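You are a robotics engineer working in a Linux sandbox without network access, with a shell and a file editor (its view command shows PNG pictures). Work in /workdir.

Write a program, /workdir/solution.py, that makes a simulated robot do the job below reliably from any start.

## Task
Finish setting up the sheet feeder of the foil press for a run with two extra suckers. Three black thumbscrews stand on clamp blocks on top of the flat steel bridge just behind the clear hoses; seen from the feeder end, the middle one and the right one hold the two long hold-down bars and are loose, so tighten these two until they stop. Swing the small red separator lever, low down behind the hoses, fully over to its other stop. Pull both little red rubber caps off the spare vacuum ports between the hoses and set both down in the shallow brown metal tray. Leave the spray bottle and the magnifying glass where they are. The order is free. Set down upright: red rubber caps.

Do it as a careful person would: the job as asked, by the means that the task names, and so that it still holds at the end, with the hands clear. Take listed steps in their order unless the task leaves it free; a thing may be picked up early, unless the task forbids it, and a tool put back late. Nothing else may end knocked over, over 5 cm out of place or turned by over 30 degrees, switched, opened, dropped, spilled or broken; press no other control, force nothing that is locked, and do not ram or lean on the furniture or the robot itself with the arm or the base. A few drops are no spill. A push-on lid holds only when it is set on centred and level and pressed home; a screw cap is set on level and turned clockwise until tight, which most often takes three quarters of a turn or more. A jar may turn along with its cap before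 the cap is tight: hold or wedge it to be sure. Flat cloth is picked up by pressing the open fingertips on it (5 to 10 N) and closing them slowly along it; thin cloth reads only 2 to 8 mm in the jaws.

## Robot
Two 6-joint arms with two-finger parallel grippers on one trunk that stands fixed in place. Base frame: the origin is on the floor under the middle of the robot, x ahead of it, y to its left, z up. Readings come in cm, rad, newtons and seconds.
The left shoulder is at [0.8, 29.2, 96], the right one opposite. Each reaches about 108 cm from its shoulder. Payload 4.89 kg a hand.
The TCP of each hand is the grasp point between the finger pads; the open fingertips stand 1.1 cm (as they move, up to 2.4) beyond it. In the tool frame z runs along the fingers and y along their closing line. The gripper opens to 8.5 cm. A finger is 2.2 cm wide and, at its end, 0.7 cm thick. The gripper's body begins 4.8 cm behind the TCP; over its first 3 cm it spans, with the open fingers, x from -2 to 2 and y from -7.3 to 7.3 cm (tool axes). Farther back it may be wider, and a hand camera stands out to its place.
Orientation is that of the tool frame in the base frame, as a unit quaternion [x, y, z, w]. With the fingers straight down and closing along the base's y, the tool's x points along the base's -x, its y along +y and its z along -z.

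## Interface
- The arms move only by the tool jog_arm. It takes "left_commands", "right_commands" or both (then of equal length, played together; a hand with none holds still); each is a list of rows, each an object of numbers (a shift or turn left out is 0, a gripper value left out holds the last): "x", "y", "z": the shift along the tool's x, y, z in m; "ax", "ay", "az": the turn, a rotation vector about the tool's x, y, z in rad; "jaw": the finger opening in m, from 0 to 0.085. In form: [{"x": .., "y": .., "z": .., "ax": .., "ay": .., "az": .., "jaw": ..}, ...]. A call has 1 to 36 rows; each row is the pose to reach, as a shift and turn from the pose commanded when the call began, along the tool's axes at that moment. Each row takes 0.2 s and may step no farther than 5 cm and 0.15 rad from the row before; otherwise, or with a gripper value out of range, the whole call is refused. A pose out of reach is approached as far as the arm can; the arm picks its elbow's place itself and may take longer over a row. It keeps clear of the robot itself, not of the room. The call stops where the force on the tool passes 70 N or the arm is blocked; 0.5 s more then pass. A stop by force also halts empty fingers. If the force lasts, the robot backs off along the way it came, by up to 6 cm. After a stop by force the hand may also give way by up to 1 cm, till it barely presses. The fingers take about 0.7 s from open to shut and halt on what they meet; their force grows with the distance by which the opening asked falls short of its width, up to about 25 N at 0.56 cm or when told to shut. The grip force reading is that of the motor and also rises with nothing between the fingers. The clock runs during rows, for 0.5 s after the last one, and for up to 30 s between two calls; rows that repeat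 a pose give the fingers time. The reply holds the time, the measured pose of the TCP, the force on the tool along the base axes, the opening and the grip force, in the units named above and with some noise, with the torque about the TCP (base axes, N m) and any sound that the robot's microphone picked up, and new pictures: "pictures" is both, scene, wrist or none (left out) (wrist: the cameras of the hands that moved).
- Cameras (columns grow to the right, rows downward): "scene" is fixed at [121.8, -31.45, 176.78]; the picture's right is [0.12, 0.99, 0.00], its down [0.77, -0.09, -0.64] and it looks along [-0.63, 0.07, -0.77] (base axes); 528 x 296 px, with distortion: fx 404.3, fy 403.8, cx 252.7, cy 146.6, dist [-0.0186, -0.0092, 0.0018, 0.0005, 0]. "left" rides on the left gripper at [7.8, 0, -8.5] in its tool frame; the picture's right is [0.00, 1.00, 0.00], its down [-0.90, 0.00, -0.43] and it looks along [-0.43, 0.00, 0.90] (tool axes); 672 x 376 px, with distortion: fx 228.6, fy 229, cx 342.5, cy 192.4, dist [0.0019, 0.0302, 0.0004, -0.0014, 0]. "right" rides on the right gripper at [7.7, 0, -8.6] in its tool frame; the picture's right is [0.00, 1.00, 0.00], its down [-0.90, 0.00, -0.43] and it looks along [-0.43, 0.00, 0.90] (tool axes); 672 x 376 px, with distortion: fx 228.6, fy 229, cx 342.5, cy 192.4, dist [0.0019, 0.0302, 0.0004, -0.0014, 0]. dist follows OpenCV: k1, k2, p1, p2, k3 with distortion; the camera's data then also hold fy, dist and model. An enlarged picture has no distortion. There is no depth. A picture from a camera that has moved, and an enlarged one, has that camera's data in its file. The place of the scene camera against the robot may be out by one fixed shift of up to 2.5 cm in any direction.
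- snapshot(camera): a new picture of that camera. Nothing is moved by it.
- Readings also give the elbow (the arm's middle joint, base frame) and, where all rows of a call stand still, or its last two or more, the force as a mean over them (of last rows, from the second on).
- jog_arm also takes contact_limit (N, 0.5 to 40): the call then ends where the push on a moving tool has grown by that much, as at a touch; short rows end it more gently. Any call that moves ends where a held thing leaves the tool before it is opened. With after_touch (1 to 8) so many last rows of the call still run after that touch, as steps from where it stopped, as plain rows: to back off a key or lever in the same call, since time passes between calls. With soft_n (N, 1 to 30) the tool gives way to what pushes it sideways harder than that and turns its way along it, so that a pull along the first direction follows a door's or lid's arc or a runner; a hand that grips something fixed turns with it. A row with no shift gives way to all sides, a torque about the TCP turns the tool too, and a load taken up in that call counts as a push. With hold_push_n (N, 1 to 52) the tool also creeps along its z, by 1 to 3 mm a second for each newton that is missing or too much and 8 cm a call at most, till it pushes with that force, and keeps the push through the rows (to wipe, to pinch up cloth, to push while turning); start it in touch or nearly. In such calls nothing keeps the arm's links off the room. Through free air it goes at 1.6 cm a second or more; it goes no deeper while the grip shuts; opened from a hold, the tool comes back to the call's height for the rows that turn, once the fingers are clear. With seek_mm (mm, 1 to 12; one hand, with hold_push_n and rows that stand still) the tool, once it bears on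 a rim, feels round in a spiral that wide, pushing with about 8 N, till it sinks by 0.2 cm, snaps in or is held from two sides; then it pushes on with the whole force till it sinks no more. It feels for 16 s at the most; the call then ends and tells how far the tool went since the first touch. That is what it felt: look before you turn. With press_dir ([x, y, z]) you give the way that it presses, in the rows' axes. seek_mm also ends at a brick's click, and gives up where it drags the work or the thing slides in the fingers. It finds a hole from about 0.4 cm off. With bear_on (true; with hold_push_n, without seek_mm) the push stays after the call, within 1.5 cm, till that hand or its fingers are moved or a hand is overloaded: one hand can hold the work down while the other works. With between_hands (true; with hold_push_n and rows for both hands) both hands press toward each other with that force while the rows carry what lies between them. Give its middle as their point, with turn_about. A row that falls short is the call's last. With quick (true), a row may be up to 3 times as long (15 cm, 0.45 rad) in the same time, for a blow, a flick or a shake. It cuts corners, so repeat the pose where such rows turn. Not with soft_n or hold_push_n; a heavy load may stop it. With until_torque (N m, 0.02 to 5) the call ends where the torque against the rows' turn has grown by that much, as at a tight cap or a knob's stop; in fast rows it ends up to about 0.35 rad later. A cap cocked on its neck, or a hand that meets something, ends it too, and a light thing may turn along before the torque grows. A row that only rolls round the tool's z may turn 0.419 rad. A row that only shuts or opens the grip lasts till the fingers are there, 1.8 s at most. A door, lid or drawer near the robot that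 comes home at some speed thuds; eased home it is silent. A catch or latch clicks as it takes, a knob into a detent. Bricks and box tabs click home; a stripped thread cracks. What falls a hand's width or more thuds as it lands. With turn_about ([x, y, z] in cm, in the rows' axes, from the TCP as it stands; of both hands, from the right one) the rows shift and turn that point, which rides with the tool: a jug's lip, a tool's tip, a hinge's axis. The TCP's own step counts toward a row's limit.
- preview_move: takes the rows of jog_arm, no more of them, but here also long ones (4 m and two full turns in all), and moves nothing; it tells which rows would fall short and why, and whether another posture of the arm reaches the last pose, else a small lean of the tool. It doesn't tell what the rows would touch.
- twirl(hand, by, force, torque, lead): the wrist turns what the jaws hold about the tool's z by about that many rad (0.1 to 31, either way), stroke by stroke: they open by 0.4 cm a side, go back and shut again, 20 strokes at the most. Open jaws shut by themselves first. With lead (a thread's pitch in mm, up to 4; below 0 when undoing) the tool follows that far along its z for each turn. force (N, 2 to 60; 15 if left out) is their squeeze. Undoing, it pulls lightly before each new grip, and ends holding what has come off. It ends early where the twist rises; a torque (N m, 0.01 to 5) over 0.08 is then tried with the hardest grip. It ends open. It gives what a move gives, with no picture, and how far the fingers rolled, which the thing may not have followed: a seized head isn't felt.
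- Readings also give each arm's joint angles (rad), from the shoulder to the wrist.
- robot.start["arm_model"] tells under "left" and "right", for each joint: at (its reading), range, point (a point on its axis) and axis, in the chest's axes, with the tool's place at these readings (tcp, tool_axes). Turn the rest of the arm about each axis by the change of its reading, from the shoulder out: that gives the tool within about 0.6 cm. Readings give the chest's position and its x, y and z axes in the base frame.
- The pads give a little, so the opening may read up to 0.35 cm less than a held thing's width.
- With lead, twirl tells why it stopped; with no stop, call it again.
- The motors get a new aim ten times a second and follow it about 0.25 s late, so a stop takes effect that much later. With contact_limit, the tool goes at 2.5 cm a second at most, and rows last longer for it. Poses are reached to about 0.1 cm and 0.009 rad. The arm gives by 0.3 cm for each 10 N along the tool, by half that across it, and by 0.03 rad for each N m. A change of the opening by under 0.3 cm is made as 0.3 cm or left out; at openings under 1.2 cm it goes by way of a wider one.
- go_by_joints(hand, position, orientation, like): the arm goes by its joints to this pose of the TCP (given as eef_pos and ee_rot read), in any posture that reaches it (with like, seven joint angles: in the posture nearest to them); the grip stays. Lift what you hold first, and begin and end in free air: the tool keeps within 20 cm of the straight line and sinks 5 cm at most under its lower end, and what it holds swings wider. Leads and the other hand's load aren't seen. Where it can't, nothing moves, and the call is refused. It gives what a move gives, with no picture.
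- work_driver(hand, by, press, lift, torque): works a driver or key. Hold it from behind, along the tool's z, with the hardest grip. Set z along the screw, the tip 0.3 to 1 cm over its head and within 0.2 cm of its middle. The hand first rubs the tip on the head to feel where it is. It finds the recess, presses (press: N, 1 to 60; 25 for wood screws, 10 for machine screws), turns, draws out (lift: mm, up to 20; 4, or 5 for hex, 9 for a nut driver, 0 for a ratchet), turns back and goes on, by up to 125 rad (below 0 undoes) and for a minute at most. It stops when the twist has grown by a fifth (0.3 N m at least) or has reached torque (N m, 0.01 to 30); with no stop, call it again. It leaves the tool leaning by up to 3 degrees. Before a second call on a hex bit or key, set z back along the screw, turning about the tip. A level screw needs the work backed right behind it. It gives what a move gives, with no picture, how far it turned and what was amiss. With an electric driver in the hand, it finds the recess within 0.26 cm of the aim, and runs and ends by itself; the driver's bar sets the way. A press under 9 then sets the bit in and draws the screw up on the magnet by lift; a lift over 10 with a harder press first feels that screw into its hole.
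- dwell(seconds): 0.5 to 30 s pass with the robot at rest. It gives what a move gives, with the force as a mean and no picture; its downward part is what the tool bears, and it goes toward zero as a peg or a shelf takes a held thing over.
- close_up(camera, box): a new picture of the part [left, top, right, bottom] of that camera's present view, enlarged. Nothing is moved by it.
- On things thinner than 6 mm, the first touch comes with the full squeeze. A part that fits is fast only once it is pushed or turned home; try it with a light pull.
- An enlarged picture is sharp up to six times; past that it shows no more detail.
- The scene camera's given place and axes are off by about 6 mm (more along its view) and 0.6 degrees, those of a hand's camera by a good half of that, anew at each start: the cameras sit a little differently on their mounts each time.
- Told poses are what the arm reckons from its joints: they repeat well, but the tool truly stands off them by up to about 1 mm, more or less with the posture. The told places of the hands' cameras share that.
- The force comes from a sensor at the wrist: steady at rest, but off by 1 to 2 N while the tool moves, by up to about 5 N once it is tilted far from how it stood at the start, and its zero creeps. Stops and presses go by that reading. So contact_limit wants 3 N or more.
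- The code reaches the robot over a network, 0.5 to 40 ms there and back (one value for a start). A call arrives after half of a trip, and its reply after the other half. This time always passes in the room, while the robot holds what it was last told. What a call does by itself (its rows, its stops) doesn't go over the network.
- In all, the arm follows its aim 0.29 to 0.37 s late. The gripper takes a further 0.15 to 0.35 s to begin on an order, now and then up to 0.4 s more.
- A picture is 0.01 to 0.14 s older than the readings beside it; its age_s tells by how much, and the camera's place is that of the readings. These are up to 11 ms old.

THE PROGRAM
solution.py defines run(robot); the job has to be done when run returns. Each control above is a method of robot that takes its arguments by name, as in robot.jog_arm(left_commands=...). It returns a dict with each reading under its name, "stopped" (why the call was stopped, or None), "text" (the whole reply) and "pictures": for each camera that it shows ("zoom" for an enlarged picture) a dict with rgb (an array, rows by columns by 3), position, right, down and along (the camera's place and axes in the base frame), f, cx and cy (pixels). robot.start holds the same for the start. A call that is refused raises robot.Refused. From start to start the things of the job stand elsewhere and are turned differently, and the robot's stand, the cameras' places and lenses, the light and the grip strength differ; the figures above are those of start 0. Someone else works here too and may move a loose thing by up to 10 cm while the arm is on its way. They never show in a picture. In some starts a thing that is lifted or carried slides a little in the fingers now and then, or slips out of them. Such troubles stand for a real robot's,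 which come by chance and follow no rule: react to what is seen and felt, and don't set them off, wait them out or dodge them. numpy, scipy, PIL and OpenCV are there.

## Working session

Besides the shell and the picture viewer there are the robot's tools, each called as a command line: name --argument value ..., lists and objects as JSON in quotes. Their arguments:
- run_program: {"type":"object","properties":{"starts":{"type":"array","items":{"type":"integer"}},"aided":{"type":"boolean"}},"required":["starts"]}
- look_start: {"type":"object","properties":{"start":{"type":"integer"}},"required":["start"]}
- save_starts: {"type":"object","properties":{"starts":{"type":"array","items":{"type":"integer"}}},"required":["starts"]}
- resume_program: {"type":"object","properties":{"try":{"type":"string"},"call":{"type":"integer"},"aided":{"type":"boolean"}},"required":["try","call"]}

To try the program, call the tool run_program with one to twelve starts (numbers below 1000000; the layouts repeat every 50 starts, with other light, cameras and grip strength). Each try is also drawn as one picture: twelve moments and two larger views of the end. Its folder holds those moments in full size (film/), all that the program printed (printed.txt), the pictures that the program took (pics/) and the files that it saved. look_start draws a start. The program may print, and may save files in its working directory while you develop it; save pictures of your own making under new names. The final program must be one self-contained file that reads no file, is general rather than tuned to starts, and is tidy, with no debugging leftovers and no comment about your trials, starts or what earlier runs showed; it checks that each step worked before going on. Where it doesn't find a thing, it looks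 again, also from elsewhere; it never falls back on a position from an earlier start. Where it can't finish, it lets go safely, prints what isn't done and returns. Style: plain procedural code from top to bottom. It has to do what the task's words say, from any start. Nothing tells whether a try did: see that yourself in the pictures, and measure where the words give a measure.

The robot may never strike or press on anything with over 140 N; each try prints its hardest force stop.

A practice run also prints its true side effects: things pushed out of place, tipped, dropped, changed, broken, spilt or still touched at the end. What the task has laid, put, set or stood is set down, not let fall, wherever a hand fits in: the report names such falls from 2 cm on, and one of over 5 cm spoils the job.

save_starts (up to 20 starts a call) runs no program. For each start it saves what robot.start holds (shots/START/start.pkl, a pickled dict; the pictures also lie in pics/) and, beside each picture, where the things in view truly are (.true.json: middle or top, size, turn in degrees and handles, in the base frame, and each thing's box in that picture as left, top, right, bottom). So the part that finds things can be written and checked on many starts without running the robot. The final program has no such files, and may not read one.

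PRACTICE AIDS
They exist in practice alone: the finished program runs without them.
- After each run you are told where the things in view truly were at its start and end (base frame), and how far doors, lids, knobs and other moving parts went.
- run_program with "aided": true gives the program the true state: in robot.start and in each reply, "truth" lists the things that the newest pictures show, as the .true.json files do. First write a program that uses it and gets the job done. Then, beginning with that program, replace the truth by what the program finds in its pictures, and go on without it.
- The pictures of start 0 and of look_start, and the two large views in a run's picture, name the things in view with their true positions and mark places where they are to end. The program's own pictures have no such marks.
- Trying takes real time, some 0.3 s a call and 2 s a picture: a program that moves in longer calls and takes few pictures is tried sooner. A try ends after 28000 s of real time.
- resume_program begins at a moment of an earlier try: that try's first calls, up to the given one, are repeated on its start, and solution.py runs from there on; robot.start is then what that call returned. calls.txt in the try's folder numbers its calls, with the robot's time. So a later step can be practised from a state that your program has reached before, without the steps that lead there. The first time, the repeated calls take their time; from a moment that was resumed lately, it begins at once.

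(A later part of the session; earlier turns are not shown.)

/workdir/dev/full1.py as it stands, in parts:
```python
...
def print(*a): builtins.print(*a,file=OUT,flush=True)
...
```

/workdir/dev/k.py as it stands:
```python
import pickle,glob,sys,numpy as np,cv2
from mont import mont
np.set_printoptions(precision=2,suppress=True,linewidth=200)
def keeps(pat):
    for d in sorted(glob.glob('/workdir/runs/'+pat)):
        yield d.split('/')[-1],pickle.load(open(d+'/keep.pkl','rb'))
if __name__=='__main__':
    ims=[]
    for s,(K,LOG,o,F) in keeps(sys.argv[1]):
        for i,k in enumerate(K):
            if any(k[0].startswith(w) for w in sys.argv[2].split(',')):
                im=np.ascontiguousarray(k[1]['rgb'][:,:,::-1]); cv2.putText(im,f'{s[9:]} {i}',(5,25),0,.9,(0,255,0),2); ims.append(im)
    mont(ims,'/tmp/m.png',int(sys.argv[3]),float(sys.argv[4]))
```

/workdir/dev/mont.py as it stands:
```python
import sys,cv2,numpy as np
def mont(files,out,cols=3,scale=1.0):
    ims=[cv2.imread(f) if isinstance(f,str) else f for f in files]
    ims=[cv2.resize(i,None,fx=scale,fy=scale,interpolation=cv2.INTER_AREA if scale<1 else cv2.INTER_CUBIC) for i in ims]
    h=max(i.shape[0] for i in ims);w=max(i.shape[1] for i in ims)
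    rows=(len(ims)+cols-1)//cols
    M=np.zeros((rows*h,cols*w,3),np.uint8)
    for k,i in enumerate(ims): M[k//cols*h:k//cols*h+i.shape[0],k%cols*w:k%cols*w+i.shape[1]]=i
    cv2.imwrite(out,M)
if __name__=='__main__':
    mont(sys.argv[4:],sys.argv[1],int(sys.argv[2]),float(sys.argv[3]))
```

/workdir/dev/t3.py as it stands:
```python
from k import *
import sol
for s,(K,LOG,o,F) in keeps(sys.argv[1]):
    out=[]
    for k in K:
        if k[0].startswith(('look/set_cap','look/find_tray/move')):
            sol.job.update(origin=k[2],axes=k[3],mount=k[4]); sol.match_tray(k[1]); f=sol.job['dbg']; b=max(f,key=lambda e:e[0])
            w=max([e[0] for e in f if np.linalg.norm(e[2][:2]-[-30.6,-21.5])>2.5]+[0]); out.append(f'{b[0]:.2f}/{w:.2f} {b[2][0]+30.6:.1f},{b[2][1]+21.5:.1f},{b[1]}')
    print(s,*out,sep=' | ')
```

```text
truly, at the end (base frame, cm): near left bar thumbscrew middle [55.6, 71.1, 96.8], turned to -0.0 degrees (shut 0.0, open 120.0); red separator lever middle [58.3, 57.6, 92.2], turned to 40.0 degrees (shut 0.0, open 40.0); near right bar thumbscrew middle [63.0, 63.7, 96.9], turned to -0.0 degrees (shut 0.0, open 120.0); right red port cap middle [57.4, 28.2, 100.2], turned -135.0 degrees; shallow parts tray top [56.6, 26.9, 99.4], turned -45.0 degrees; left red port cap middle [55.2, 25.6, 100.2], turned -153.0 degrees; spray bottle middle [50.6, 10.5, 101.5], turned 30.0 degrees; magnifying glass middle [67.9, -5.7, 88.9], turned -40.0 degrees; spray bottle trigger middle [47.4, 8.7, 110.5], turned to -0.0 degrees (shut 0.0, open 20.0); shallow parts tray middle [56.6, 26.9, 99.7], turned -45.0 degrees; main vacuum hose middle [66.0, 45.6, 101.3]; right sucker hose middle [55.5, 51.4, 101.6]; air blast knob middle [76.3, 36.9, 94.2], turned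 to 0.0 degrees (shut -120.0, open 120.0); middle sucker hose middle [48.0, 59.0, 102.2]; ruler middle [72.8, 23.3, 88.1], turned 44.0 degrees; sheet gap knob middle [74.4, 51.5, 97.3], turned to 0.0 degrees (shut 0.0, open 180.0)
truly, parts that move: near left bar thumbscrew turns from 0 (shut) to 120 (open) degrees: 60 at the start, -0 to 60 on the way, -0 at the end; red separator lever turns from 0 (shut) to 40 (open) degrees: 0 at the start, 0 to 40 on the way, 40 at the end; near right bar thumbscrew turns from 0 (shut) to 120 (open) degrees: 60 at the start, -0 to 60 on the way, -0 at the end; spray bottle trigger turns from 0 (shut) to 20 (open) degrees: -0 at the start, -0 to -0 on the way, -0 at the end; blue suction knob turns from -120 (shut) to 120 (open) degrees: 0 at the start, 0 to 0 on the way, 0 at the end; spare clamp thumbscrew turns from 0 (shut) to 120 (open) degrees: 0 at the start, 0 to 0 on the way, 0 at the end; spare bridge clamp slides from 0 (shut) to 20 (open) mm: 0 at the start, 0 to 0 on the way, 0 at the end; sucker carriage slides from 0 (shut) to 50 (open) mm: -0 at the start, -0 to -0 on the way, -0 at the end
All done.

start 708: the program ran to its end; ended at 203 s after 125 calls; force stops 0; side effects: none; picture: runs/013_start708/film.png
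truly, at the start (base frame, cm): near left bar thumbscrew middle [89.6, 6.0, 96.8], turned to 60.0 degrees (shut 0.0, open 120.0); red separator lever middle [81.0, -5.5, 92.6], turned to 0.0 degrees (shut 0.0, open 40.0); near right bar thumbscrew middle [89.6, -4.5, 96.9], turned to 60.0 degrees (shut 0.0, open 120.0); right red port cap middle [74.0, 0.2, 98.2], turned -91.0 degrees; shallow parts tray top [59.0, -26.0, 99.4], turned -90.0 degrees; left red port cap middle [74.0, 7.4, 98.2], turned -91.0 degrees; spray bottle middle [44.8, -36.1, 101.5], turned 126.0 degrees; magnifying glass middle [44.0, -57.0, 88.9], turned -85.0 degrees; spray bottle trigger middle [47.0, -39.1, 110.5], turned to -0.0 degrees (shut 0.0, open 20.0); shallow parts tray middle [59.0, -26.0, 99.7], turned -90.0 degrees; main vacuum hose middle [78.9, -19.5, 101.3]; ruler middle [68.0, -40.0, 88.1], turned -1.0 degrees; air blast knob middle [80.0, -32.9, 94.2], turned to 0.0 degrees (shut -120.0, open 120.0); right sucker hose middle [75.6, -7.9, 101.6]; left sucker hose middle [75.7, 12.6, 101.2]; middle sucker hose middle [75.7, 2.7, 102.2]
truly, at the end (base frame, cm): near left bar thumbscrew middle [89.6, 6.0, 96.8], turned to -0.0 degrees (shut 0.0, open 120.0); red separator lever middle [81.9, -5.5, 92.2], turned to 40.0 degrees (shut 0.0, open 40.0); near right bar thumbscrew middle [89.6, -4.5, 96.9], turned to 0.0 degrees (shut 0.0, open 120.0); right red port cap middle [60.9, -25.5, 100.2], turned -179.0 degrees; shallow parts tray top [59.0, -26.0, 99.4], turned -90.0 degrees; left red port cap middle [57.4, -25.6, 100.2], turned 163.0 degrees; spray bottle middle [44.8, -36.1, 101.5], turned 126.0 degrees; magnifying glass middle [44.0, -57.0, 88.9], turned -85.0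 degrees; spray bottle trigger middle [47.0, -39.1, 110.5], turned to -0.0 degrees (shut 0.0, open 20.0); shallow parts tray middle [59.0, -26.0, 99.7], turned -90.0 degrees; main vacuum hose middle [78.9, -19.5, 101.3]; right sucker hose middle [75.6, -7.9, 101.6]; air blast knob middle [80.0, -32.9, 94.2], turned to 0.0 degrees (shut -120.0, open 120.0); middle sucker hose middle [75.7, 2.7, 102.2]; ruler middle [68.0, -40.0, 88.1], turned -1.0 degrees; sheet gap knob middle [89.0, -21.2, 97.3], turned to 0.0 degrees (shut 0.0, open 180.0)
truly, parts that move: near left bar thumbscrew turns from 0 (shut) to 120 (open) degrees: 60 at the start, -0 to 60.1 on the way, -0 at the end; red separator lever turns from 0 (shut) to 40 (open) degrees: 0 at the start, 0 to 40 on the way, 40 at the end; near right bar thumbscrew turns from 0 (shut) to 120 (open) degrees: 60 at the start, -0 to 60.5 on the way, 0 at the end; spray bottle trigger turns from 0 (shut) to 20 (open) degrees: -0 at the start, -0 to -0 on the way, -0 at the end; air blast knob turns from -120 (shut) to 120 (open) degrees: 0 at the start, 0 to 0 on the way, 0 at the end; sucker carriage slides from 0 (shut) to 50 (open) mm: -0 at the start, -0 to -0 on the way, -0 at the end; sucker bar slides from 0 (shut) to 8 (open) mm: -0.2 at the start, -0.2 to -0.2 on the way, -0.2 at the end; middle strap thumbscrew turns from 0 (shut) to 120 (open) degrees: 0 at the start, 0 to 0 on the way, 0 at the end
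All done.

start 761: the program ran to its end; ended at 211 s after 128 calls; force stops 0; side effects: none; picture: runs/013_start761/film.png
truly, at the start (base frame, cm): near left bar thumbscrew middle [55.6, 71.1, 96.8], turned to 60.0 degrees (shut 0.0, open 120.0); red separator lever middle [57.6, 56.9, 92.6], turned to 0.0 degrees (shut 0.0, open 40.0); near right bar thumbscrew middle [63.0, 63.7, 96.9], turned to 60.0 degrees (shut 0.0, open 120.0); right red port cap middle [48.6, 56.1, 98.2], turned -46.0 degrees; shallow parts tray top [56.6, 26.9, 99.4], turned -45.0 degrees; left red port cap middle [43.6, 61.1, 98.2], turned -46.0 degrees; spray bottle middle [57.3, 7.8, 101.5], turned 94.0 degrees; magnifying glass middle [72.3, -11.5, 88.9], turned -63.0 degrees; spray bottle trigger middle [57.5, 4.2, 110.5], turned to -0.0 degrees (shut 0.0, open 20.0); right sucker hose middle [55.4, 51.4, 101.6]; middle sucker hose middle [48.0, 59.0, 102.2]; left sucker hose middle [41.1, 66.0, 101.2]; main vacuum hose middle [66.0, 45.6, 101.3]; shallow parts tray middle [56.6, 26.9, 99.7], turned -45.0 degrees; sucker carriage middle [48.5, 57.9, 90.2], slid to -0.0 (shut 0.0, open 5.0); sucker bar middle [49.2, 56.6, 89.8], slid to -0.02 (shut 0.0, open 0.8)
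truly, at the end (base frame, cm): near left bar thumbscrew middle [55.6, 71.1, 96.8], turned to -0.0 degrees (shut 0.0, open 120.0); red separator lever middle [58.3, 57.6, 92.2], turned to 40.0 degrees (shut 0.0, open 40.0); near right bar thumbscrew middle [63.0, 63.7, 96.9], turned to -0.0 degrees (shut 0.0, open 120.0); right red port cap middle [57.4, 28.4, 100.2], turned -133.0 degrees; shallow parts tray top [56.6, 26.9, 99.4], turned -45.0 degrees; left red port cap middle [54.8, 25.9, 100.2], turned -152.0 degrees; spray bottle middle [57.3, 7.8, 101.5], turned 94.0 degrees; magnifying glass middle [72.3, -11.5, 88.9], turned -63.0 degrees; shallow parts tray middle [56.6, 26.9, 99.7], turned -45.0 degrees; spray bottle trigger middle [57.5, 4.2, 110.5], turned to -0.0 degrees (shut 0.0, open 20.0); main vacuum hose middle [66.0, 45.6, 101.3]; right sucker hose middle [55.4, 51.4, 101.6]; air blast knob middle [76.2, 36.9, 94.2], turned to 0.0 degrees (shut -120.0, open 120.0); middle sucker hose middle [48.0, 59.0, 102.2]; ruler middle [72.8, 23.4, 88.1], turned 44.0 degrees; sheet gap knob middle [74.4, 51.5, 97.3], turned to 0.0 degrees (shut 0.0, open 180.0)
truly, parts that move: near left bar thumbscrew turns from 0 (shut) to 120 (open) degrees: 60 at the start, -0 to 60 on the way, -0 at the end; red separator lever turns from 0 (shut) to 40 (open) degrees: 0 at the start, 0 to 40 on the way, 40 at the end; near right bar thumbscrew turns from 0 (shut) to 120 (open) degrees: 60 at the start, -0 to 60 on the way, -0 at the end; spray bottle trigger turns from 0 (shut) to 20 (open) degrees: -0 at the start, -0 to -0 on the way, -0 at the end; sucker carriage slides from 0 (shut) to 50 (open) mm: -0 at the start, -0 to -0 on the way, -0 at the end; sucker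 bar slides from 0 (shut) to 8 (open) mm: -0.2 at the start, -0.2 to -0.2 on the way, -0.2 at the end; pile table slides from 0 (shut) to -100 (open) mm: -0 at the start, -0 to -0 on the way, -0 at the end; middle strap thumbscrew turns from 0 (shut) to 120 (open) degrees: 0 at the start, 0 to 0 on the way, 0 at the end
All done.

start 812: the program ran to its end; ended at 206 s after 125 calls; force stops 0; side effects: none; picture: runs/013_start812/film.png
truly, at the start (base frame, cm): near left bar thumbscrew middle [89.6, 6.0, 96.8], turned to 60.0 degrees (shut 0.0, open 120.0); red separator lever middle [81.0, -5.5, 92.6], turned to 0.0 degrees (shut 0.0, open 40.0); near right bar thumbscrew middle [89.6, -4.5, 96.9], turned to 60.0 degrees (shut 0.0, open 120.0); right red port cap middle [74.0, 0.2, 98.2], turned -91.0 degrees; shallow parts tray top [59.0, -26.0, 99.4], turned -90.0 degrees; spray bottle middle [43.6, -36.1, 101.5], turned 176.0 degrees; magnifying glass middle [42.3, -71.1, 88.9], turned 90.0 degrees; spray bottle trigger middle [47.3, -36.4, 110.5], turned to -0.0 degrees (shut 0.0, open 20.0); shallow parts tray middle [59.0, -26.0, 99.7], turned -90.0 degrees; right sucker hose middle [75.6, -7.9, 101.6]; main vacuum hose middle [78.9, -19.5, 101.3]
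truly, at the end (base frame, cm): near left bar thumbscrew middle [89.6, 6.0, 96.8], turned to -0.0 degrees (shut 0.0, open 120.0); red separator lever middle [81.9, -5.5, 92.2], turned to 40.0 degrees (shut 0.0, open 40.0); near right bar thumbscrew middle [89.6, -4.5, 96.9], turned to 0.0 degrees (shut 0.0, open 120.0); right red port cap middle [60.7, -25.4, 100.2], turned 179.0 degrees; shallow parts tray top [59.0, -26.0, 99.4], turned -90.0 degrees; left red port cap middle [57.4, -25.4, 100.2], turned 158.0 degrees; spray bottle middle [43.6, -36.1, 101.5], turned 176.0 degrees; magnifying glass middle [42.3, -71.1, 88.9], turned 90.0 degrees; spray bottle trigger middle [47.3, -36.4, 110.5], turned to -0.0 degrees (shut 0.0, open 20.0); shallow parts tray middle [59.0, -26.0, 99.7], turned -90.0 degrees; main vacuum hose middle [78.9, -19.5, 101.3]; right sucker hose middle [75.6, -7.9, 101.6]; air blast knob middle [80.0, -32.9, 94.2], turned to 0.0 degrees (shut -120.0, open 120.0); middle sucker hose middle [75.7, 2.7, 102.2]; ruler middle [68.0, -40.0, 88.1], turned -1.0 degrees; sheet gap knob middle [89.0, -21.2, 97.3], turned to 0.0 degrees (shut 0.0, open 180.0)
truly, parts that move: near left bar thumbscrew turns from 0 (shut) to 120 (open) degrees: 60 at the start, -0 to 60.3 on the way, -0 at the end; red separator lever turns from 0 (shut) to 40 (open) degrees: 0 at the start, 0 to 40 on the way, 40 at the end; near right bar thumbscrew turns from 0 (shut) to 120 (open) degrees: 60 at the start, -0 to 60.6 on the way, 0 at the end; spray bottle trigger turns from 0 (shut) to 20 (open) degrees: -0 at the start, -0 to -0 on the way, -0 at the end; sucker carriage slides from 0 (shut) to 50 (open) mm: -0 at the start, -0 to -0 on the way, -0 at the end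; sucker bar slides from 0 (shut) to 8 (open) mm: -0.2 at the start, -0.2 to -0.2 on the way, -0.2 at the end; pile table slides from 0 (shut) to -100 (open) mm: -0 at the start, -0 to -0 on the way, -0 at the end; middle strap thumbscrew turns from 0 (shut) to 120 (open) degrees: 0 at the start, 0 to 0 on the way, 0 at the end
All done.

start 864: the program ran to its end; ended at 210 s after 128 calls; force stops 0; side effects: none; picture: runs/013_start864/film.png
truly, at the start (base frame, cm): near left bar thumbscrew middle [55.6, 71.1, 96.8], turned to 60.0 degrees (shut 0.0, open 120.0); red separator lever middle [57.6, 56.9, 92.6], turned to 0.0 degrees (shut 0.0, open 40.0); near right bar thumbscrew middle [63.0, 63.7, 96.9], turned to 60.0 degrees (shut 0.0, open 120.0); right red port cap middle [48.6, 56.1, 98.2], turned -46.0 degrees; shallow parts tray top [56.6, 26.9, 99.4], turned -45.0 degrees; left red port cap middle [43.6, 61.1, 98.2], turned -46.0 degrees; spray bottle middle [59.2, 5.5, 101.5], turned 143.0 degrees; magnifying glass middle [76.9, -15.5, 88.9], turned 131.0 degrees; middle sucker hose middle [48.0, 59.0, 102.2]; right sucker hose middle [55.5, 51.4, 101.6]; spray bottle trigger middle [62.1, 3.3, 110.5], turned to -0.0 degrees (shut 0.0, open 20.0); left sucker hose middle [41.1, 66.0, 101.2]; main vacuum hose middle [66.0, 45.6, 101.3]; grey sensor cable middle [40.1, 75.2, 99.1]; sucker carriage middle [48.5, 57.9, 90.2], slid to -0.0 (shut 0.0, open 5.0); sucker bar middle [49.2, 56.6, 89.8], slid to -0.02 (shut 0.0, open 0.8)
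truly, at the end (base frame, cm): near left bar thumbscrew middle [55.6, 71.1, 96.8], turned to -0.0 degrees (shut 0.0, open 120.0); red separator lever middle [58.3, 57.6, 92.2], turned to 40.0 degrees (shut 0.0, open 40.0); near right bar thumbscrew middle [63.0, 63.7, 96.9], turned to -0.0 degrees (shut 0.0, open 120.0); right red port cap middle [57.3, 28.1, 100.2], turned -135.0 degrees; shallow parts tray top [56.6, 26.9, 99.4], turned -45.0 degrees; left red port cap middle [55.1, 25.5, 100.2], turned -154.0 degrees; spray bottle middle [59.2, 5.5, 101.5], turned 143.0 degrees; magnifying glass middle [76.9, -15.5, 88.9], turned 131.0 degrees; shallow parts tray middle [56.6, 26.9, 99.7], turned -45.0 degrees; spray bottle trigger middle [62.1, 3.3, 110.5], turned to -0.0 degrees (shut 0.0, open 20.0); main vacuum hose middle [66.0, 45.6, 101.3]; right sucker hose middle [55.5, 51.4, 101.6]; middle sucker hose middle [48.0, 59.0, 102.2]; ruler middle [72.8, 23.3, 88.1], turned 44.0 degrees; sheet gap knob middle [74.4, 51.5, 97.3], turned to 0.0 degrees (shut 0.0, open 180.0)
truly, parts that move: near left bar thumbscrew turns from 0 (shut) to 120 (open) degrees: 60 at the start, -0 to 60 on the way, -0 at the end; red separator lever turns from 0 (shut) to 40 (open) degrees: 0 at the start, 0 to 40 on the way, 40 at the end; near right bar thumbscrew turns from 0 (shut) to 120 (open) degrees: 60 at the start, -0 to 60 on the way, -0 at the end; spray bottle trigger turns from 0 (shut) to 20 (open) degrees: -0 at the start, -0 to -0 on the way, -0 at the end; sucker carriage slides from 0 (shut) to 50 (open) mm: -0 at the start, -0 to -0 on the way, -0 at the end; sucker bar slides from 0 (shut) to 8 (open) mm: -0.2 at the start, -0.2 to -0.2 on the way, -0.2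 at the end; pile table slides from 0 (shut) to -100 (open) mm: -0 at the start, -0 to -0 on the way, -0 at the end; middle strap thumbscrew turns from 0 (shut) to 120 (open) degrees: 0 at the start, 0 to 0 on the way, 0 at the end
All done.

start 915: the program ran to its end; ended at 200 s after 125 calls; force stops 0; side effects: none; picture: runs/013_start915/film.png
truly, at the start (base frame, cm): near left bar thumbscrew middle [55.6, 71.1, 96.8], turned to 60.0 degrees (shut 0.0, open 120.0); red separator lever middle [57.6, 56.9, 92.6], turned to 0.0 degrees (shut 0.0, open 40.0); near right bar thumbscrew middle [63.0, 63.7, 96.9], turned to 60.0 degrees (shut 0.0, open 120.0); right red port cap middle [48.6, 56.1, 98.2], turned -46.0 degrees; shallow parts tray top [56.6, 26.9, 99.4], turned -45.0 degrees; left red port cap middle [43.6, 61.1, 98.2], turned -46.0 degrees; spray bottle middle [56.1, 6.5, 101.5], turned 143.0 degrees; magnifying glass middle [67.9, -5.7, 88.9], turned -40.0 degrees; spray bottle trigger middle [59.0, 4.3, 110.5], turned to -0.0 degrees (shut 0.0, open 20.0); blue suction knob middle [35.5, 87.9, 107.2], turned to 0.0 degrees (shut -120.0, open 120.0); grey sensor cable middle [40.1, 75.2, 99.1]; shallow parts tray middle [56.6, 26.9, 99.7], turned -45.0 degrees; left sucker hose middle [41.1, 66.0, 101.2]; spare clamp thumbscrew middle [47.0, 79.8, 96.9], turned to 0.0 degrees (shut 0.0, open 120.0); spare bridge clamp middle [47.6, 79.7, 94.2], slid to 0.0 (shut 0.0, open 2.0); middle sucker hose middle [48.0, 59.0, 102.2]
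truly, at the end (base frame, cm): near left bar thumbscrew middle [55.6, 71.1, 96.8], turned to -0.0 degrees (shut 0.0, open 120.0); red separator lever middle [58.3, 57.6, 92.2], turned to 40.0 degrees (shut 0.0, open 40.0); near right bar thumbscrew middle [63.0, 63.7, 96.9], turned to -0.0 degrees (shut 0.0, open 120.0); right red port cap middle [57.6, 28.2, 100.2], turned -133.0 degrees; shallow parts tray top [56.6, 26.9, 99.4], turned -45.0 degrees; left red port cap middle [54.9, 25.8, 100.2], turned -152.0 degrees; spray bottle middle [56.1, 6.5, 101.5], turned 143.0 degrees; magnifying glass middle [67.9, -5.7, 88.9], turned -40.0 degrees; shallow parts tray middle [56.6, 26.9, 99.7], turned -45.0 degrees; spray bottle trigger middle [59.0, 4.3, 110.5], turned to -0.0 degrees (shut 0.0, open 20.0); main vacuum hose middle [66.0, 45.6, 101.3]; right sucker hose middle [55.5, 51.4, 101.6]; air blast knob middle [76.3, 36.9, 94.2], turned to 0.0 degrees (shut -120.0, open 120.0); middle sucker hose middle [48.0, 59.0, 102.2]; ruler middle [72.8, 23.3, 88.1], turned 44.0 degrees; sheet gap knob middle [74.4, 51.5, 97.3], turned to 0.0 degrees (shut 0.0, open 180.0)
truly, parts that move: near left bar thumbscrew turns from 0 (shut) to 120 (open) degrees: 60 at the start, -0 to 60 on the way, -0 at the end; red separator lever turns from 0 (shut) to 40 (open) degrees: 0 at the start, 0 to 40 on the way, 40 at the end; near right bar thumbscrew turns from 0 (shut) to 120 (open) degrees: 60 at the start, -0 to 60 on the way, -0 at the end; spray bottle trigger turns from 0 (shut) to 20 (open) degrees: -0 at the start, -0 to -0 on the way, -0 at the end; blue suction knob turns from -120 (shut) to 120 (open) degrees: 0 at the start, 0 to 0 on the way, 0 at the end;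 spare clamp thumbscrew turns from 0 (shut) to 120 (open) degrees: 0 at the start, 0 to 0 on the way, 0 at the end; spare bridge clamp slides from 0 (shut) to 20 (open) mm: 0 at the start, 0 to 0 on the way, 0 at the end; sucker carriage slides from 0 (shut) to 50 (open) mm: -0 at the start, -0 to -0 on the way, -0 at the end
All done.

start 968: the program ran to its end; ended at 208 s after 125 calls; force stops 0; side effects: none; picture: runs/013_start968/film.png
truly, at the start (base frame, cm): near left bar thumbscrew middle [59.1, 74.7, 96.8], turned to 60.0 degrees (shut 0.0, open 120.0); red separator lever middle [61.2, 60.5, 92.6], turned to 0.0 degrees (shut 0.0, open 40.0); near right bar thumbscrew middle [66.6, 67.2, 96.9], turned to 60.0 degrees (shut 0.0, open 120.0); right red port cap middle [52.2, 59.6, 98.2], turned -46.0 degrees; shallow parts tray top [60.1, 30.4, 99.4], turned -45.0 degrees; spray bottle middle [55.9, 11.8, 101.5], turned 156.0 degrees; magnifying glass middle [75.0, -5.4, 88.9], turned 131.0 degrees; spray bottle trigger middle [59.2, 10.3, 110.5], turned to -0.0 degrees (shut 0.0, open 20.0); right sucker hose middle [59.0, 54.9, 101.6]; middle sucker hose middle [51.6, 62.5, 102.2]; left sucker hose middle [44.6, 69.5, 101.2]; shallow parts tray middle [60.1, 30.4, 99.7], turned -45.0 degrees; main vacuum hose middle [69.6, 49.1, 101.3]; sucker carriage middle [52.1, 61.4, 90.2], slid to -0.0 (shut 0.0, open 5.0); sucker bar middle [52.7, 60.2, 89.8], slid to -0.02 (shut 0.0, open 0.8); blank cream card middle [48.4, 56.9, 87.0], its own corners [[30.4, 59.9, 87.0], [51.4, 38.9, 87.0], [66.3, 53.8, 87.0], [45.3, 74.8, 87.0]], 100% lying open
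truly, at the end (base frame, cm): near left bar thumbscrew middle [59.1, 74.6, 96.8], turned to 0.0 degrees (shut 0.0, open 120.0); red separator lever middle [61.8, 61.1, 92.2], turned to 40.0 degrees (shut 0.0, open 40.0); near right bar thumbscrew middle [66.6, 67.2, 96.9], turned to 0.0 degrees (shut 0.0, open 120.0); right red port cap middle [61.4, 32.1, 100.2], turned -134.0 degrees; shallow parts tray top [60.1, 30.4, 99.4], turned -45.0 degrees; left red port cap middle [58.6, 29.4, 100.2], turned -153.0 degrees; spray bottle middle [55.9, 11.8, 101.5], turned 156.0 degrees; magnifying glass middle [75.0, -5.4, 88.9], turned 131.0 degrees; spray bottle trigger middle [59.2, 10.3, 110.5], turned to -0.0 degrees (shut 0.0, open 20.0); shallow parts tray middle [60.1, 30.4, 99.7], turned -45.0 degrees; main vacuum hose middle [69.6, 49.1, 101.3]; right sucker hose middle [59.0, 54.9, 101.6]; air blast knob middle [79.8, 40.4, 94.2], turned to 0.0 degrees (shut -120.0, open 120.0); middle sucker hose middle [51.6, 62.5, 102.2]; ruler middle [76.4, 26.9, 88.1], turned 44.0 degrees; sheet gap knob middle [77.9, 55.0, 97.3], turned to 0.0 degrees (shut 0.0, open 180.0)
truly, parts that move: near left bar thumbscrew turns from 0 (shut) to 120 (open) degrees: 60 at the start, -0 to 60 on the way, 0 at the end; red separator lever turns from 0 (shut) to 40 (open) degrees: 0 at the start, 0 to 40 on the way, 40 at the end; near right bar thumbscrew turns from 0 (shut) to 120 (open) degrees: 60 at the start, -0 to 60 on the way, 0 at the end; spray bottle trigger turns from 0 (shut) to 20 (open) degrees: -0 at the start, -0 to -0 on the way, -0 at the end; sucker carriage slides from 0 (shut) to 50 (open) mm: -0 at the start, -0 to -0 on the way, -0 at the end; sucker bar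 slides from 0 (shut) to 8 (open) mm: -0.2 at the start, -0.2 to -0.2 on the way, -0.2 at the end; pile table slides from 0 (shut) to -100 (open) mm: -0 at the start, -0 to -0 on the way, -0 at the end; middle strap thumbscrew turns from 0 (shut) to 120 (open) degrees: 0 at the start, 0 to 0 on the way, 0 at the end
All done.

start 1020: the program ran to its end; ended at 206 s after 125 calls; force stops 0; side effects: none; picture: runs/013_start1020/film.png
truly, at the start (base frame, cm): near left bar thumbscrew middle [89.6, 6.0, 96.8], turned to 60.0 degrees (shut 0.0, open 120.0); red separator lever middle [81.0, -5.5, 92.6], turned to 0.0 degrees (shut 0.0, open 40.0); near right bar thumbscrew middle [89.6, -4.5, 96.9], turned to 60.0 degrees (shut 0.0, open 120.0); right red port cap middle [74.0, 0.2, 98.2], turned -91.0 degrees; shallow parts tray top [59.0, -26.0, 99.4], turned -90.0 degrees; spray bottle middle [41.4, -44.9, 101.5], turned -70.0 degrees; magnifying glass middle [43.7, -63.8, 88.9], turned 93.0 degrees; spray bottle trigger middle [40.1, -41.4, 110.5], turned to -0.0 degrees (shut 0.0, open 20.0); left sucker hose middle [75.7, 12.6, 101.2]; shallow parts tray middle [59.0, -26.0, 99.7], turned -90.0 degrees; middle sucker hose middle [75.7, 2.7, 102.2]; grey sensor cable middle [81.5, 19.8, 99.1]; right sucker hose middle [75.6, -7.9, 101.6]; blank cream card middle [69.4, 1.0, 87.0], its own corners [[58.9, 15.9, 87.0], [58.9, -13.8, 87.0], [79.9, -13.8, 87.0], [79.9, 15.9, 87.0]], 100% lying open; blank cream card middle [69.4, 1.0, 87.0], its own corners [[58.9, 15.9, 87.0], [58.9, -13.8, 87.0], [79.9, -13.8, 87.0], [79.9, 15.9, 87.0]], 100% lying open; blank cream card middle [69.5, 1.1, 86.9], its own corners [[59.0, 15.9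, 86.9], [59.0, -13.8, 86.9], [80.0, -13.8, 86.9], [80.0, 15.9, 86.9]], 100% lying open
truly, at the end (base frame, cm): near left bar thumbscrew middle [89.6, 6.0, 96.8], turned to 0.0 degrees (shut 0.0, open 120.0); red separator lever middle [81.9, -5.5, 92.2], turned to 40.0 degrees (shut 0.0, open 40.0); near right bar thumbscrew middle [89.6, -4.5, 96.9], turned to 0.0 degrees (shut 0.0, open 120.0); right red port cap middle [60.8, -25.5, 100.2], turned -179.0 degrees; shallow parts tray top [59.0, -26.0, 99.4], turned -90.0 degrees; left red port cap middle [57.2, -25.7, 100.2], turned 162.0 degrees; spray bottle middle [41.4, -44.9, 101.5], turned -70.0 degrees; magnifying glass middle [43.7, -63.8, 88.9], turned 93.0 degrees; shallow parts tray middle [59.0, -26.0, 99.7], turned -90.0 degrees; spray bottle trigger middle [40.1, -41.4, 110.5], turned to -0.0 degrees (shut 0.0, open 20.0); main vacuum hose middle [78.9, -19.5, 101.3]; right sucker hose middle [75.6, -7.9, 101.6]; air blast knob middle [80.0, -32.9, 94.2], turned to 0.0 degrees (shut -120.0, open 120.0); middle sucker hose middle [75.7, 2.7, 102.2]; ruler middle [68.0, -40.0, 88.1], turned -1.0 degrees; sheet gap knob middle [89.0, -21.2, 97.3], turned to 0.0 degrees (shut 0.0, open 180.0)
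truly, parts that move: near left bar thumbscrew turns from 0 (shut) to 120 (open) degrees: 60 at the start, -0 to 60.4 on the way, 0 at the end; red separator lever turns from 0 (shut) to 40 (open) degrees: 0 at the start, 0 to 40 on the way, 40 at the end; near right bar thumbscrew turns from 0 (shut) to 120 (open) degrees: 60 at the start, -0 to 61.4 on the way, 0 at the end; spray bottle trigger turns from 0 (shut) to 20 (open) degrees: -0 at the start, -0 to -0 on the way, -0 at the end; sucker carriage slides from 0 (shut) to 50 (open) mm: -0 at the start, -0 to -0 on the way, -0 at the end; sucker bar slides from 0 (shut) to 8 (open) mm: -0.2 at the start, -0.2 to -0.2 on the way, -0.2 at the end; pile table slides from 0 (shut) to -100 (open) mm: -0 at the start, -0 to -0 on the way, -0 at the end; middle strap thumbscrew turns from 0 (shut) to 120 (open) degrees: 0 at the start, 0 to 0 on the way, 0 at the end
All done.

start 1073: the program ran to its end; ended at 204 s after 128 calls; force stops 0; side effects: none; picture: runs/013_start1073/film.png
truly, at the start (base frame, cm): near left bar thumbscrew middle [55.6, 71.1, 96.8], turned to 60.0 degrees (shut 0.0, open 120.0); red separator lever middle [57.6, 56.9, 92.6], turned to 0.0 degrees (shut 0.0, open 40.0); near right bar thumbscrew middle [63.0, 63.7, 96.9], turned to 60.0 degrees (shut 0.0, open 120.0); right red port cap middle [48.6, 56.1, 98.2], turned -46.0 degrees; shallow parts tray top [56.6, 26.9, 99.4], turned -45.0 degrees; left red port cap middle [43.6, 61.1, 98.2], turned -46.0 degrees; spray bottle middle [54.5, 6.8, 101.5], turned 26.0 degrees; magnifying glass middle [70.9, -9.9, 88.9], turned -62.0 degrees; spray bottle trigger middle [51.2, 5.2, 110.5], turned to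 -0.0 degrees (shut 0.0, open 20.0); middle sucker hose middle [48.0, 59.0, 102.2]; right sucker hose middle [55.4, 51.4, 101.6]; left sucker hose middle [41.1, 66.0, 101.2]; main vacuum hose middle [66.0, 45.6, 101.3]; grey sensor cable middle [40.0, 75.2, 99.1]; sucker carriage middle [48.5, 57.9, 90.2], slid to -0.0 (shut 0.0, open 5.0); sucker bar middle [49.2, 56.6, 89.8], slid to -0.02 (shut 0.0, open 0.8)
truly, at the end (base frame, cm): near left bar thumbscrew middle [55.6, 71.1, 96.8], turned to 0.0 degrees (shut 0.0, open 120.0); red separator lever middle [58.3, 57.6, 92.2], turned to 40.0 degrees (shut 0.0, open 40.0); near right bar thumbscrew middle [63.0, 63.7, 96.9], turned to 0.0 degrees (shut 0.0, open 120.0); right red port cap middle [58.0, 28.4, 100.2], turned -134.0 degrees; shallow parts tray top [56.6, 26.9, 99.4], turned -45.0 degrees; left red port cap middle [55.3, 25.3, 100.2], turned -147.0 degrees; spray bottle middle [54.5, 6.8, 101.5], turned 26.0 degrees; magnifying glass middle [70.9, -9.9, 88.9], turned -62.0 degrees; spray bottle trigger middle [51.2, 5.2, 110.5], turned to -0.0 degrees (shut 0.0, open 20.0); shallow parts tray middle [56.6, 26.9, 99.7], turned -45.0 degrees; main vacuum hose middle [66.0, 45.6, 101.3]; right sucker hose middle [55.4, 51.4, 101.6]; middle sucker hose middle [48.0, 59.0, 102.2]; ruler middle [72.8, 23.4, 88.1], turned 44.0 degrees; sheet gap knob middle [74.4, 51.5, 97.3], turned to 0.0 degrees (shut 0.0, open 180.0)
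truly, parts that move: near left bar thumbscrew turns from 0 (shut) to 120 (open) degrees: 60 at the start, -0 to 60 on the way, 0 at the end; red separator lever turns from 0 (shut) to 40 (open) degrees: 0 at the start, 0 to 40 on the way, 40 at the end; near right bar thumbscrew turns from 0 (shut) to 120 (open) degrees: 60 at the start, -0 to 60 on the way, 0 at the end; spray bottle trigger turns from 0 (shut) to 20 (open) degrees: -0 at the start, -0 to -0 on the way, -0 at the end; sucker carriage slides from 0 (shut) to 50 (open) mm: -0 at the start, -0 to -0 on the way, -0 at the end; sucker bar slides from 0 (shut) to 8 (open) mm: -0.2 at the start, -0.2 to -0.2 on the way, -0.2 at the end; middle strap thumbscrew turns from 0 (shut) to 120 (open) degrees: 0 at the start, 0 to 0 on the way, 0 at the end; right strap thumbscrew turns from 0 (shut) to 120 (open) degrees: 0 at the start, 0 to 0 on the way, 0 at the end
All done.
```

```bash
cd /workdir/dev; cat > sm.py <<'EOF'
import glob,re,sys,numpy as np
for d in sorted(glob.glob('/workdir/runs/'+sys.argv[1])):
    L=open(d+'/log.txt').read().split('\n')
    st=[l.split()[2][:4] for l in L if '> knob_stroke' in l]
    mo=[(re.search(r'#\d+ (\S+)',l).group(1),l) for l in L if '> match_outline' in l and 'sight' in l]
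    kn=[float(s) for s,l in mo if re.search(r' 9[67]\.\d+ *\]',l)]; red=[float(s) for s,l in mo if not re.search(r' 9[67]\.\d+ *\]',l)]
    offs=[np.hypot(*map(float,re.search(r'off \[(.*?)\]',l).group(1).split())) for s,l in mo]
    F=[np.array(re.search(r' F \[(.*?)\]',l).group(1).split(),float) for l in L if ' F [' in l]
    dF=np.linalg.norm(np.diff(F,axis=0),axis=1); who=[l.split()[0] for l in L if ' F [' in l][1:]
    down=[re.search(r't[\d.]+ \[(.*?)\]',l).group(1).split()[2] for l in L if l.startswith('grip/set_cap')]
    up=[re.search(r'#\d+ (\S+) off \[(.*?)\]',l).groups() for l in L if '> match_outline stands' in l]
    print(d.split('start')[1],','.join(st),f'n{len(mo)} kn{min(kn):.2f} red{min(red):.2f} off{max(offs[:2]):.1f}/{max(offs[2:12]):.1f}/{max(offs[12:]):.2f} dF{dF.max():.0f} {who[dF.argmax()][:12]}','tray',sum('match_tray (False' in l for l in L),'press',sum('match_press (False' in l for l in L),'reach',sum('out of reach' in l for l in L),down,[u[0] for u in up],set(re.findall(r'heard: (\w+)',' '.join(L))))
EOF
python sm.py '013_*'
```

```text
1020 None,26.0,0.34,None,27.7,1.97 n18 kn0.48 red0.60 off0.6/0.4/0.08 dF6 grip/tighten tray 0 press 0 reach 0 ['102.18', '102.23'] ['0.69', '0.73'] {'click', 'pop'}
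1073 None,24.6,-0.3,None,24.7,-0.1 n19 kn0.25 red0.56 off0.6/0.3/0.09 dF7 knob_stroke/ tray 0 press 0 reach 0 ['102.19', '102.26'] ['0.71', '0.72'] {'click', 'pop'}
501 None,25.5,-0.0,None,25.4,-0.0 n18 kn0.39 red0.69 off0.6/0.6/0.16 dF5 grip/tighten tray 0 press 0 reach 0 ['102.14', '102.1'] ['0.68', '0.72'] {'click', 'pop'}
552 None,25.3,-0.0,None,25.6,-0.1 n18 kn0.35 red0.69 off0.5/0.3/0.11 dF5 pull_cap/mov tray 0 press 0 reach 0 ['102.23', '102.09'] ['0.68', '0.70'] {'click', 'pop'}
606 None,24.6,0.53,None,26.0,1.70 n18 kn0.34 red0.58 off0.5/0.4/0.17 dF7 knob_stroke/ tray 0 press 0 reach 0 ['102.17', '102.19'] ['0.71', '0.71'] {'click', 'pop'}
657 None,25.6,0.33,None,25.9,0.37 n18 kn0.38 red0.68 off0.4/0.5/0.09 dF7 grip/tighten tray 1 press 0 reach 1 ['102.29', '102.31'] ['0.67', '0.70'] {'click', 'pop'}
708 None,25.2,0.23,None,26.1,0.46 n18 kn0.47 red0.59 off0.8/0.5/0.13 dF4 grip/tighten tray 0 press 0 reach 0 ['102.06', '102.1'] ['0.69', '0.73'] {'click', 'pop'}
761 None,25.5,0.07,None,25.0,0.33 n18 kn0.45 red0.66 off0.4/0.6/0.11 dF4 grip/tighten tray 1 press 0 reach 1 ['102.22', '102.22'] ['0.69', '0.72'] {'click', 'pop'}
812 None,25.4,0.75,None,27.1,10.7 n18 kn0.48 red0.62 off0.3/0.5/0.10 dF5 grip/tighten tray 0 press 0 reach 0 ['102.19', '102.22'] ['0.68', '0.72'] {'click', 'pop'}
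864 None,25.0,0.11,None,25.0,0.46 n18 kn0.41 red0.63 off0.4/0.3/0.11 dF4 set_cap_down tray 1 press 0 reach 1 ['102.23', '102.25'] ['0.70', '0.71'] {'click', 'pop'}
915 None,25.2,-0.0,None,24.8,0.84 n18 kn0.35 red0.62 off0.5/0.3/0.09 dF5 knob_stroke/ tray 0 press 0 reach 0 ['102.25', '102.25'] ['0.69', '0.71'] {'click', 'pop'}
968 None,25.3,0.04,None,25.3,0.03 n18 kn0.41 red0.61 off0.7/0.3/0.09 dF7 grip/tighten tray 0 press 0 reach 0 ['102.21', '102.24'] ['0.70', '0.71'] {'click', 'pop'}
```

```bash
cd /workdir/dev; grep -h -B3 -A3 "out of reach" ../runs/013_start657/log.txt | cut -c1-220; python t3.py '013_*'; grep -h "tighten at" ../runs/013_start1073/log.txt;  python k.py '013_start[156]*[2367]' 'zoom enlarge/sight/sight_from/tigh' 5 0.5
```

```text
grip/pull_cap/move_cap t153.4 [-16.96   4.74  99.74] F [-0.1 -1.4 -1.5] T [-0.25 -0.22 -0.2 ] w 1.04 25.6
pull_cap/move_cap    t155.9 [-17.55   4.75 101.17] F [ 0.3  1.5 -2.5] T [-0.2  -0.27 -0.17] w 1.04 25.6 heard: pop
pull_cap/move_cap    t157.8 [-23.44   4.81 101.16] F [ 0.2  1.3 -1.7] T [-0.16 -0.15 -0.12] w 1.04 25.3
set_cap_down/move_cap t158.9 [-23.89   4.2  101.48] F [-0.   1.  -1.6] T [-0.17 -0.17 -0.11] w 1.04 25.8 left hand out of reach, approached as far as the arm can: row 2 (row 2: the arm would meet
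  > match_tray (False, array([-30.8, -21. ,  99.4]), 0.0) 1.3s
rise/set_cap_down    t162.3 [-23.86   4.28 112.  ] F [ 0.4  1.4 -2.2] T [-0.2  -0.23 -0.17] w 1.04 26.2
find_tray/set_cap_down t165.2 [-30.02 -14.91 114.01] F [ 0.3 -0.1 -0.2] T [ 0.05  0.02 -0.02] w 1.04 25.9
  > match_outline sight/sight_from/tighten at [-0.01 10.51 97.06] #0 0.53 off [ 0.03 -0.02] 0.1s
  > match_outline sight/sight_from/tighten at [ 0.01  0.   97.19] #0 0.25 off [0.05 0.08] 0.1s
  > match_outline sight/sight_from/tighten at [ 0.01  0.   97.19] #0 0.42 off [0.02 0.05] 0.1sTraceback (most recent call last):
  File "/workdir/dev/t3.py", line 7, in <module>
    sol.job.update(origin=k[2],axes=k[3],mount=k[4]); sol.match_tray(k[1]); f=sol.job['dbg']; b=max(f,key=lambda e:e[0])
                                                                              ~~~~~~~^^^^^^^
KeyError: 'dbg'
```

View /tmp/m.png

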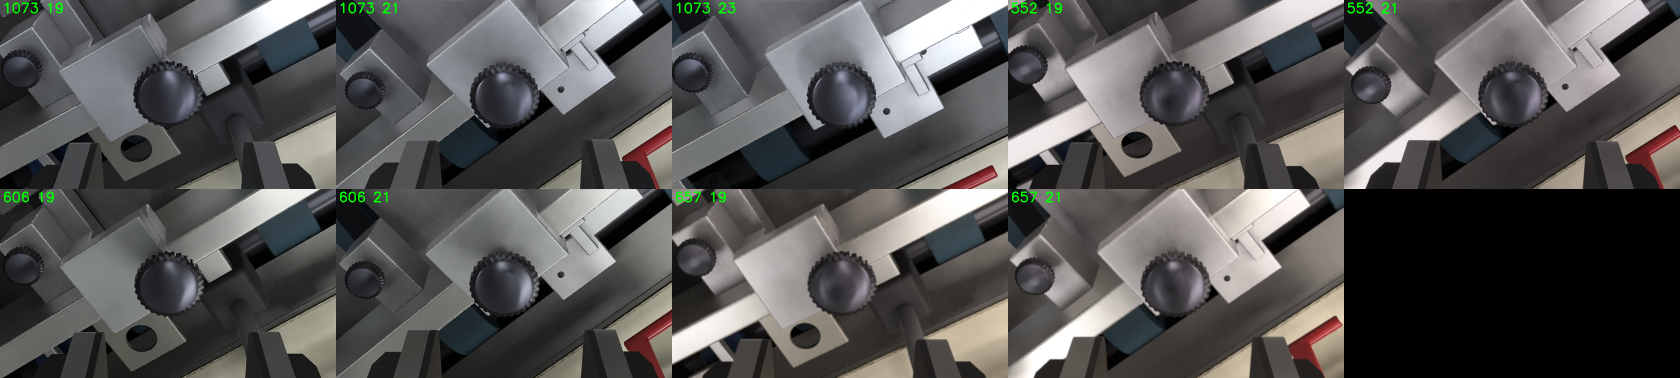

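```bash
cd /workdir/dev; grep -h -i "reach\|meet" ../runs/013_start657/calls.txt | cut -c1-400 | head; head -c 600 ../runs/013_start657/calls.txt; echo; cat kin.py; grep -n "out of reach" ../runs/013_start657/log.txt | cut -c1-10; grep -c . ../runs/013_start657/calls.txt; sed -n 84,96p ../runs/013_start657/calls.txt | cut -c1-200
```

```text
1 1.8 s jog_arm
2 3.4 s jog_arm
3 6.5 s jog_arm
4 10.2 s jog_arm
5 11.1 s jog_arm
6 14.2 s jog_arm
7 15.1 s jog_arm
8 19.2 s jog_arm
9 20.1 s jog_arm
10 20.1 s close_up
11 20.3 s close_up
12 22.8 s jog_arm
13 23.6 s jog_arm
14 23.7 s close_up
15 23.8 s close_up
16 24.7 s close_up
17 24.8 s close_up
18 28.4 s jog_arm
19 29.3 s jog_arm
20 29.3 s close_up
21 30.1 s close_up
22 30.1 s close_up
23 32.5 s jog_arm
24 33.4 s jog_arm
25 33.4 s close_up
26 34.2 s close_up
27 34.3 s close_up
28 36.8 s jog_arm
29 38.5 s jog_arm
30 39.4 s jog_arm
31 39.5 s close_up
32 41.1 s jog_arm
33 43.2 s jog_arm
34 44
import numpy as np,pickle
from scipy.spatial.transform import Rotation as Rot
def rz(d): return Rot.from_euler('z',d,degrees=True).as_matrix()
def ry(d): return Rot.from_euler('y',d,degrees=True).as_matrix()
def rx(d): return Rot.from_euler('x',d,degrees=True).as_matrix()
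DOWN=np.diag([-1.,1,-1])
J=[0,1,3,4,5,6]
def rod(a,t):
    K=np.array([[0,-a[2],a[1]],[a[2],0,-a[0]],[-a[1],a[0],0]]); return np.eye(3)+np.sin(t)*K+(1-np.cos(t))*K@K
class Arm:
    def __init__(s,st,h):
        m=st['arm_model'][h]; s.c=np.array(st['chest position'])
        s.at=np.array(m['at'])[J]; s.pt=np.array(m['point'])[J]+s.c; s.ax=np.array(m['axis'])[J]; s.ax/=np.linalg.norm(s.ax,axis=1)[:,None]
        s.rng=np.array(m['range'])[J]; s.tcp=np.array(m['tcp'])+s.c; s.T=np.array(m['tool_axes']).T
    def fk(s,q):
        R=np.eye(3);t=np.zeros(3);P=[];A=[]
        for i in range(6):
            P.append(R@s.pt[i]+t);A.append(R@s.ax[i]); Q=rod(s.ax[i],q[i]-s.at[i]); t=t+R@(s.pt[i]-Q@s.pt[i]); R=R@Q
        return R@s.tcp+t,R@s.T,np.array(P),np.array(A)
    def ik(s,p,R,q):
        q=q.copy()
        for it in range(100):
            x,Q,P,A=s.fk(q); e=np.r_[p-x,30*Rot.from_matrix(R@Q.T).as_rotvec()]
            if np.linalg.norm(e)<0.02: break
            Jm=np.vstack([np.cross(A,x-P).T,30*A.T]); d=np.linalg.solve(Jm.T@Jm+1*np.eye(6),Jm.T@e); d*=min(1,.25/np.abs(d).max())
            q=np.clip(q+d,s.rng[:,0],s.rng[:,1])
        return q,np.linalg.norm(e)
STANDS={0:([89.6,-9.5],0),8:([89.6,-4.5],0),1:([63.03,63.69],45),4:([66.57,67.23],45),6:([70.1,63.69],45)}
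def load(k):
    st=pickle.load(open(f'/workdir/shots/{k}/start.pkl','rb')); return st,np.r_[STANDS[k][0],0],rz(STANDS[k][1])
if __name__=='__main__':
    np.set_printoptions(precision=2,suppress=True,linewidth=200)
    for k in STANDS:
        st,o,F=load(k); a=Arm(st,'left'); print('== stand',k,'base',F.T@(a.pt[0]-o))
        def test(tag,p,R,q0=None):
            q,e=a.ik(o+F@np.array(p,float),F@R,a.at if q0 is None else q0); x,Q,P,A=a.fk(q); l=lambda v:F.T@(v-o)
            print(f'{tag:22s}err {e:5.2f} q',q,'elbow',l(P[2]).round(0),'w1',l(P[3]).round(0),'w2',l(P[4]).round(0)); return q
        for phi,psi in((30,0),(30,20),(40,20),(50,20),(50,0)):
            R=ry(-21)@rz(psi)@ry(-phi)@DOWN; test(f'capL {phi} {psi}',np.array([-15.6,11.9,98.2])-2*R[:,2],R)
        for phi in(30,45):
            R=rz(-65)@ry(-phi)@DOWN; test(f'tray {phi}',np.array([-30.6,-21.5,100.2])-2*R[:,2],R)
        b=F.T@(a.pt[0]-o)
        for ky in (0,10.5):
          az=np.degrees(np.arctan2(ky-b[1],-b[0]))
          for th in ((0,) if k not in(0,8) else (15,20,25,30,35)):
            es=[]
            for d in(-40,-30,-20,0,20,30,40):
                R=rz(az+d)@ry(-th)@DOWN; q,e=a.ik(o+F@(np.array([0,ky,96.9])-1.8*R[:,2]),F@R,a.at); es.append(q[2] if e<.1 else -e)
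            print('screw',ky,'az',round(az),'th',th,'elbow angle',np.array(es))
101:set_ca
128
84 139.4 s jog_arm
85 143.8 s jog_arm
86 145.8 s jog_arm
87 146.9 s jog_arm
88 147.8 s jog_arm
89 147.9 s close_up
90 149.4 s jog_arm
91 151.9 s jog_arm
92 153.4 s jog_arm
93 155.9 s jog_arm
94 157.8 s jog_arm
95 158.9 s jog_arm
96 159.8 s jog_arm
```

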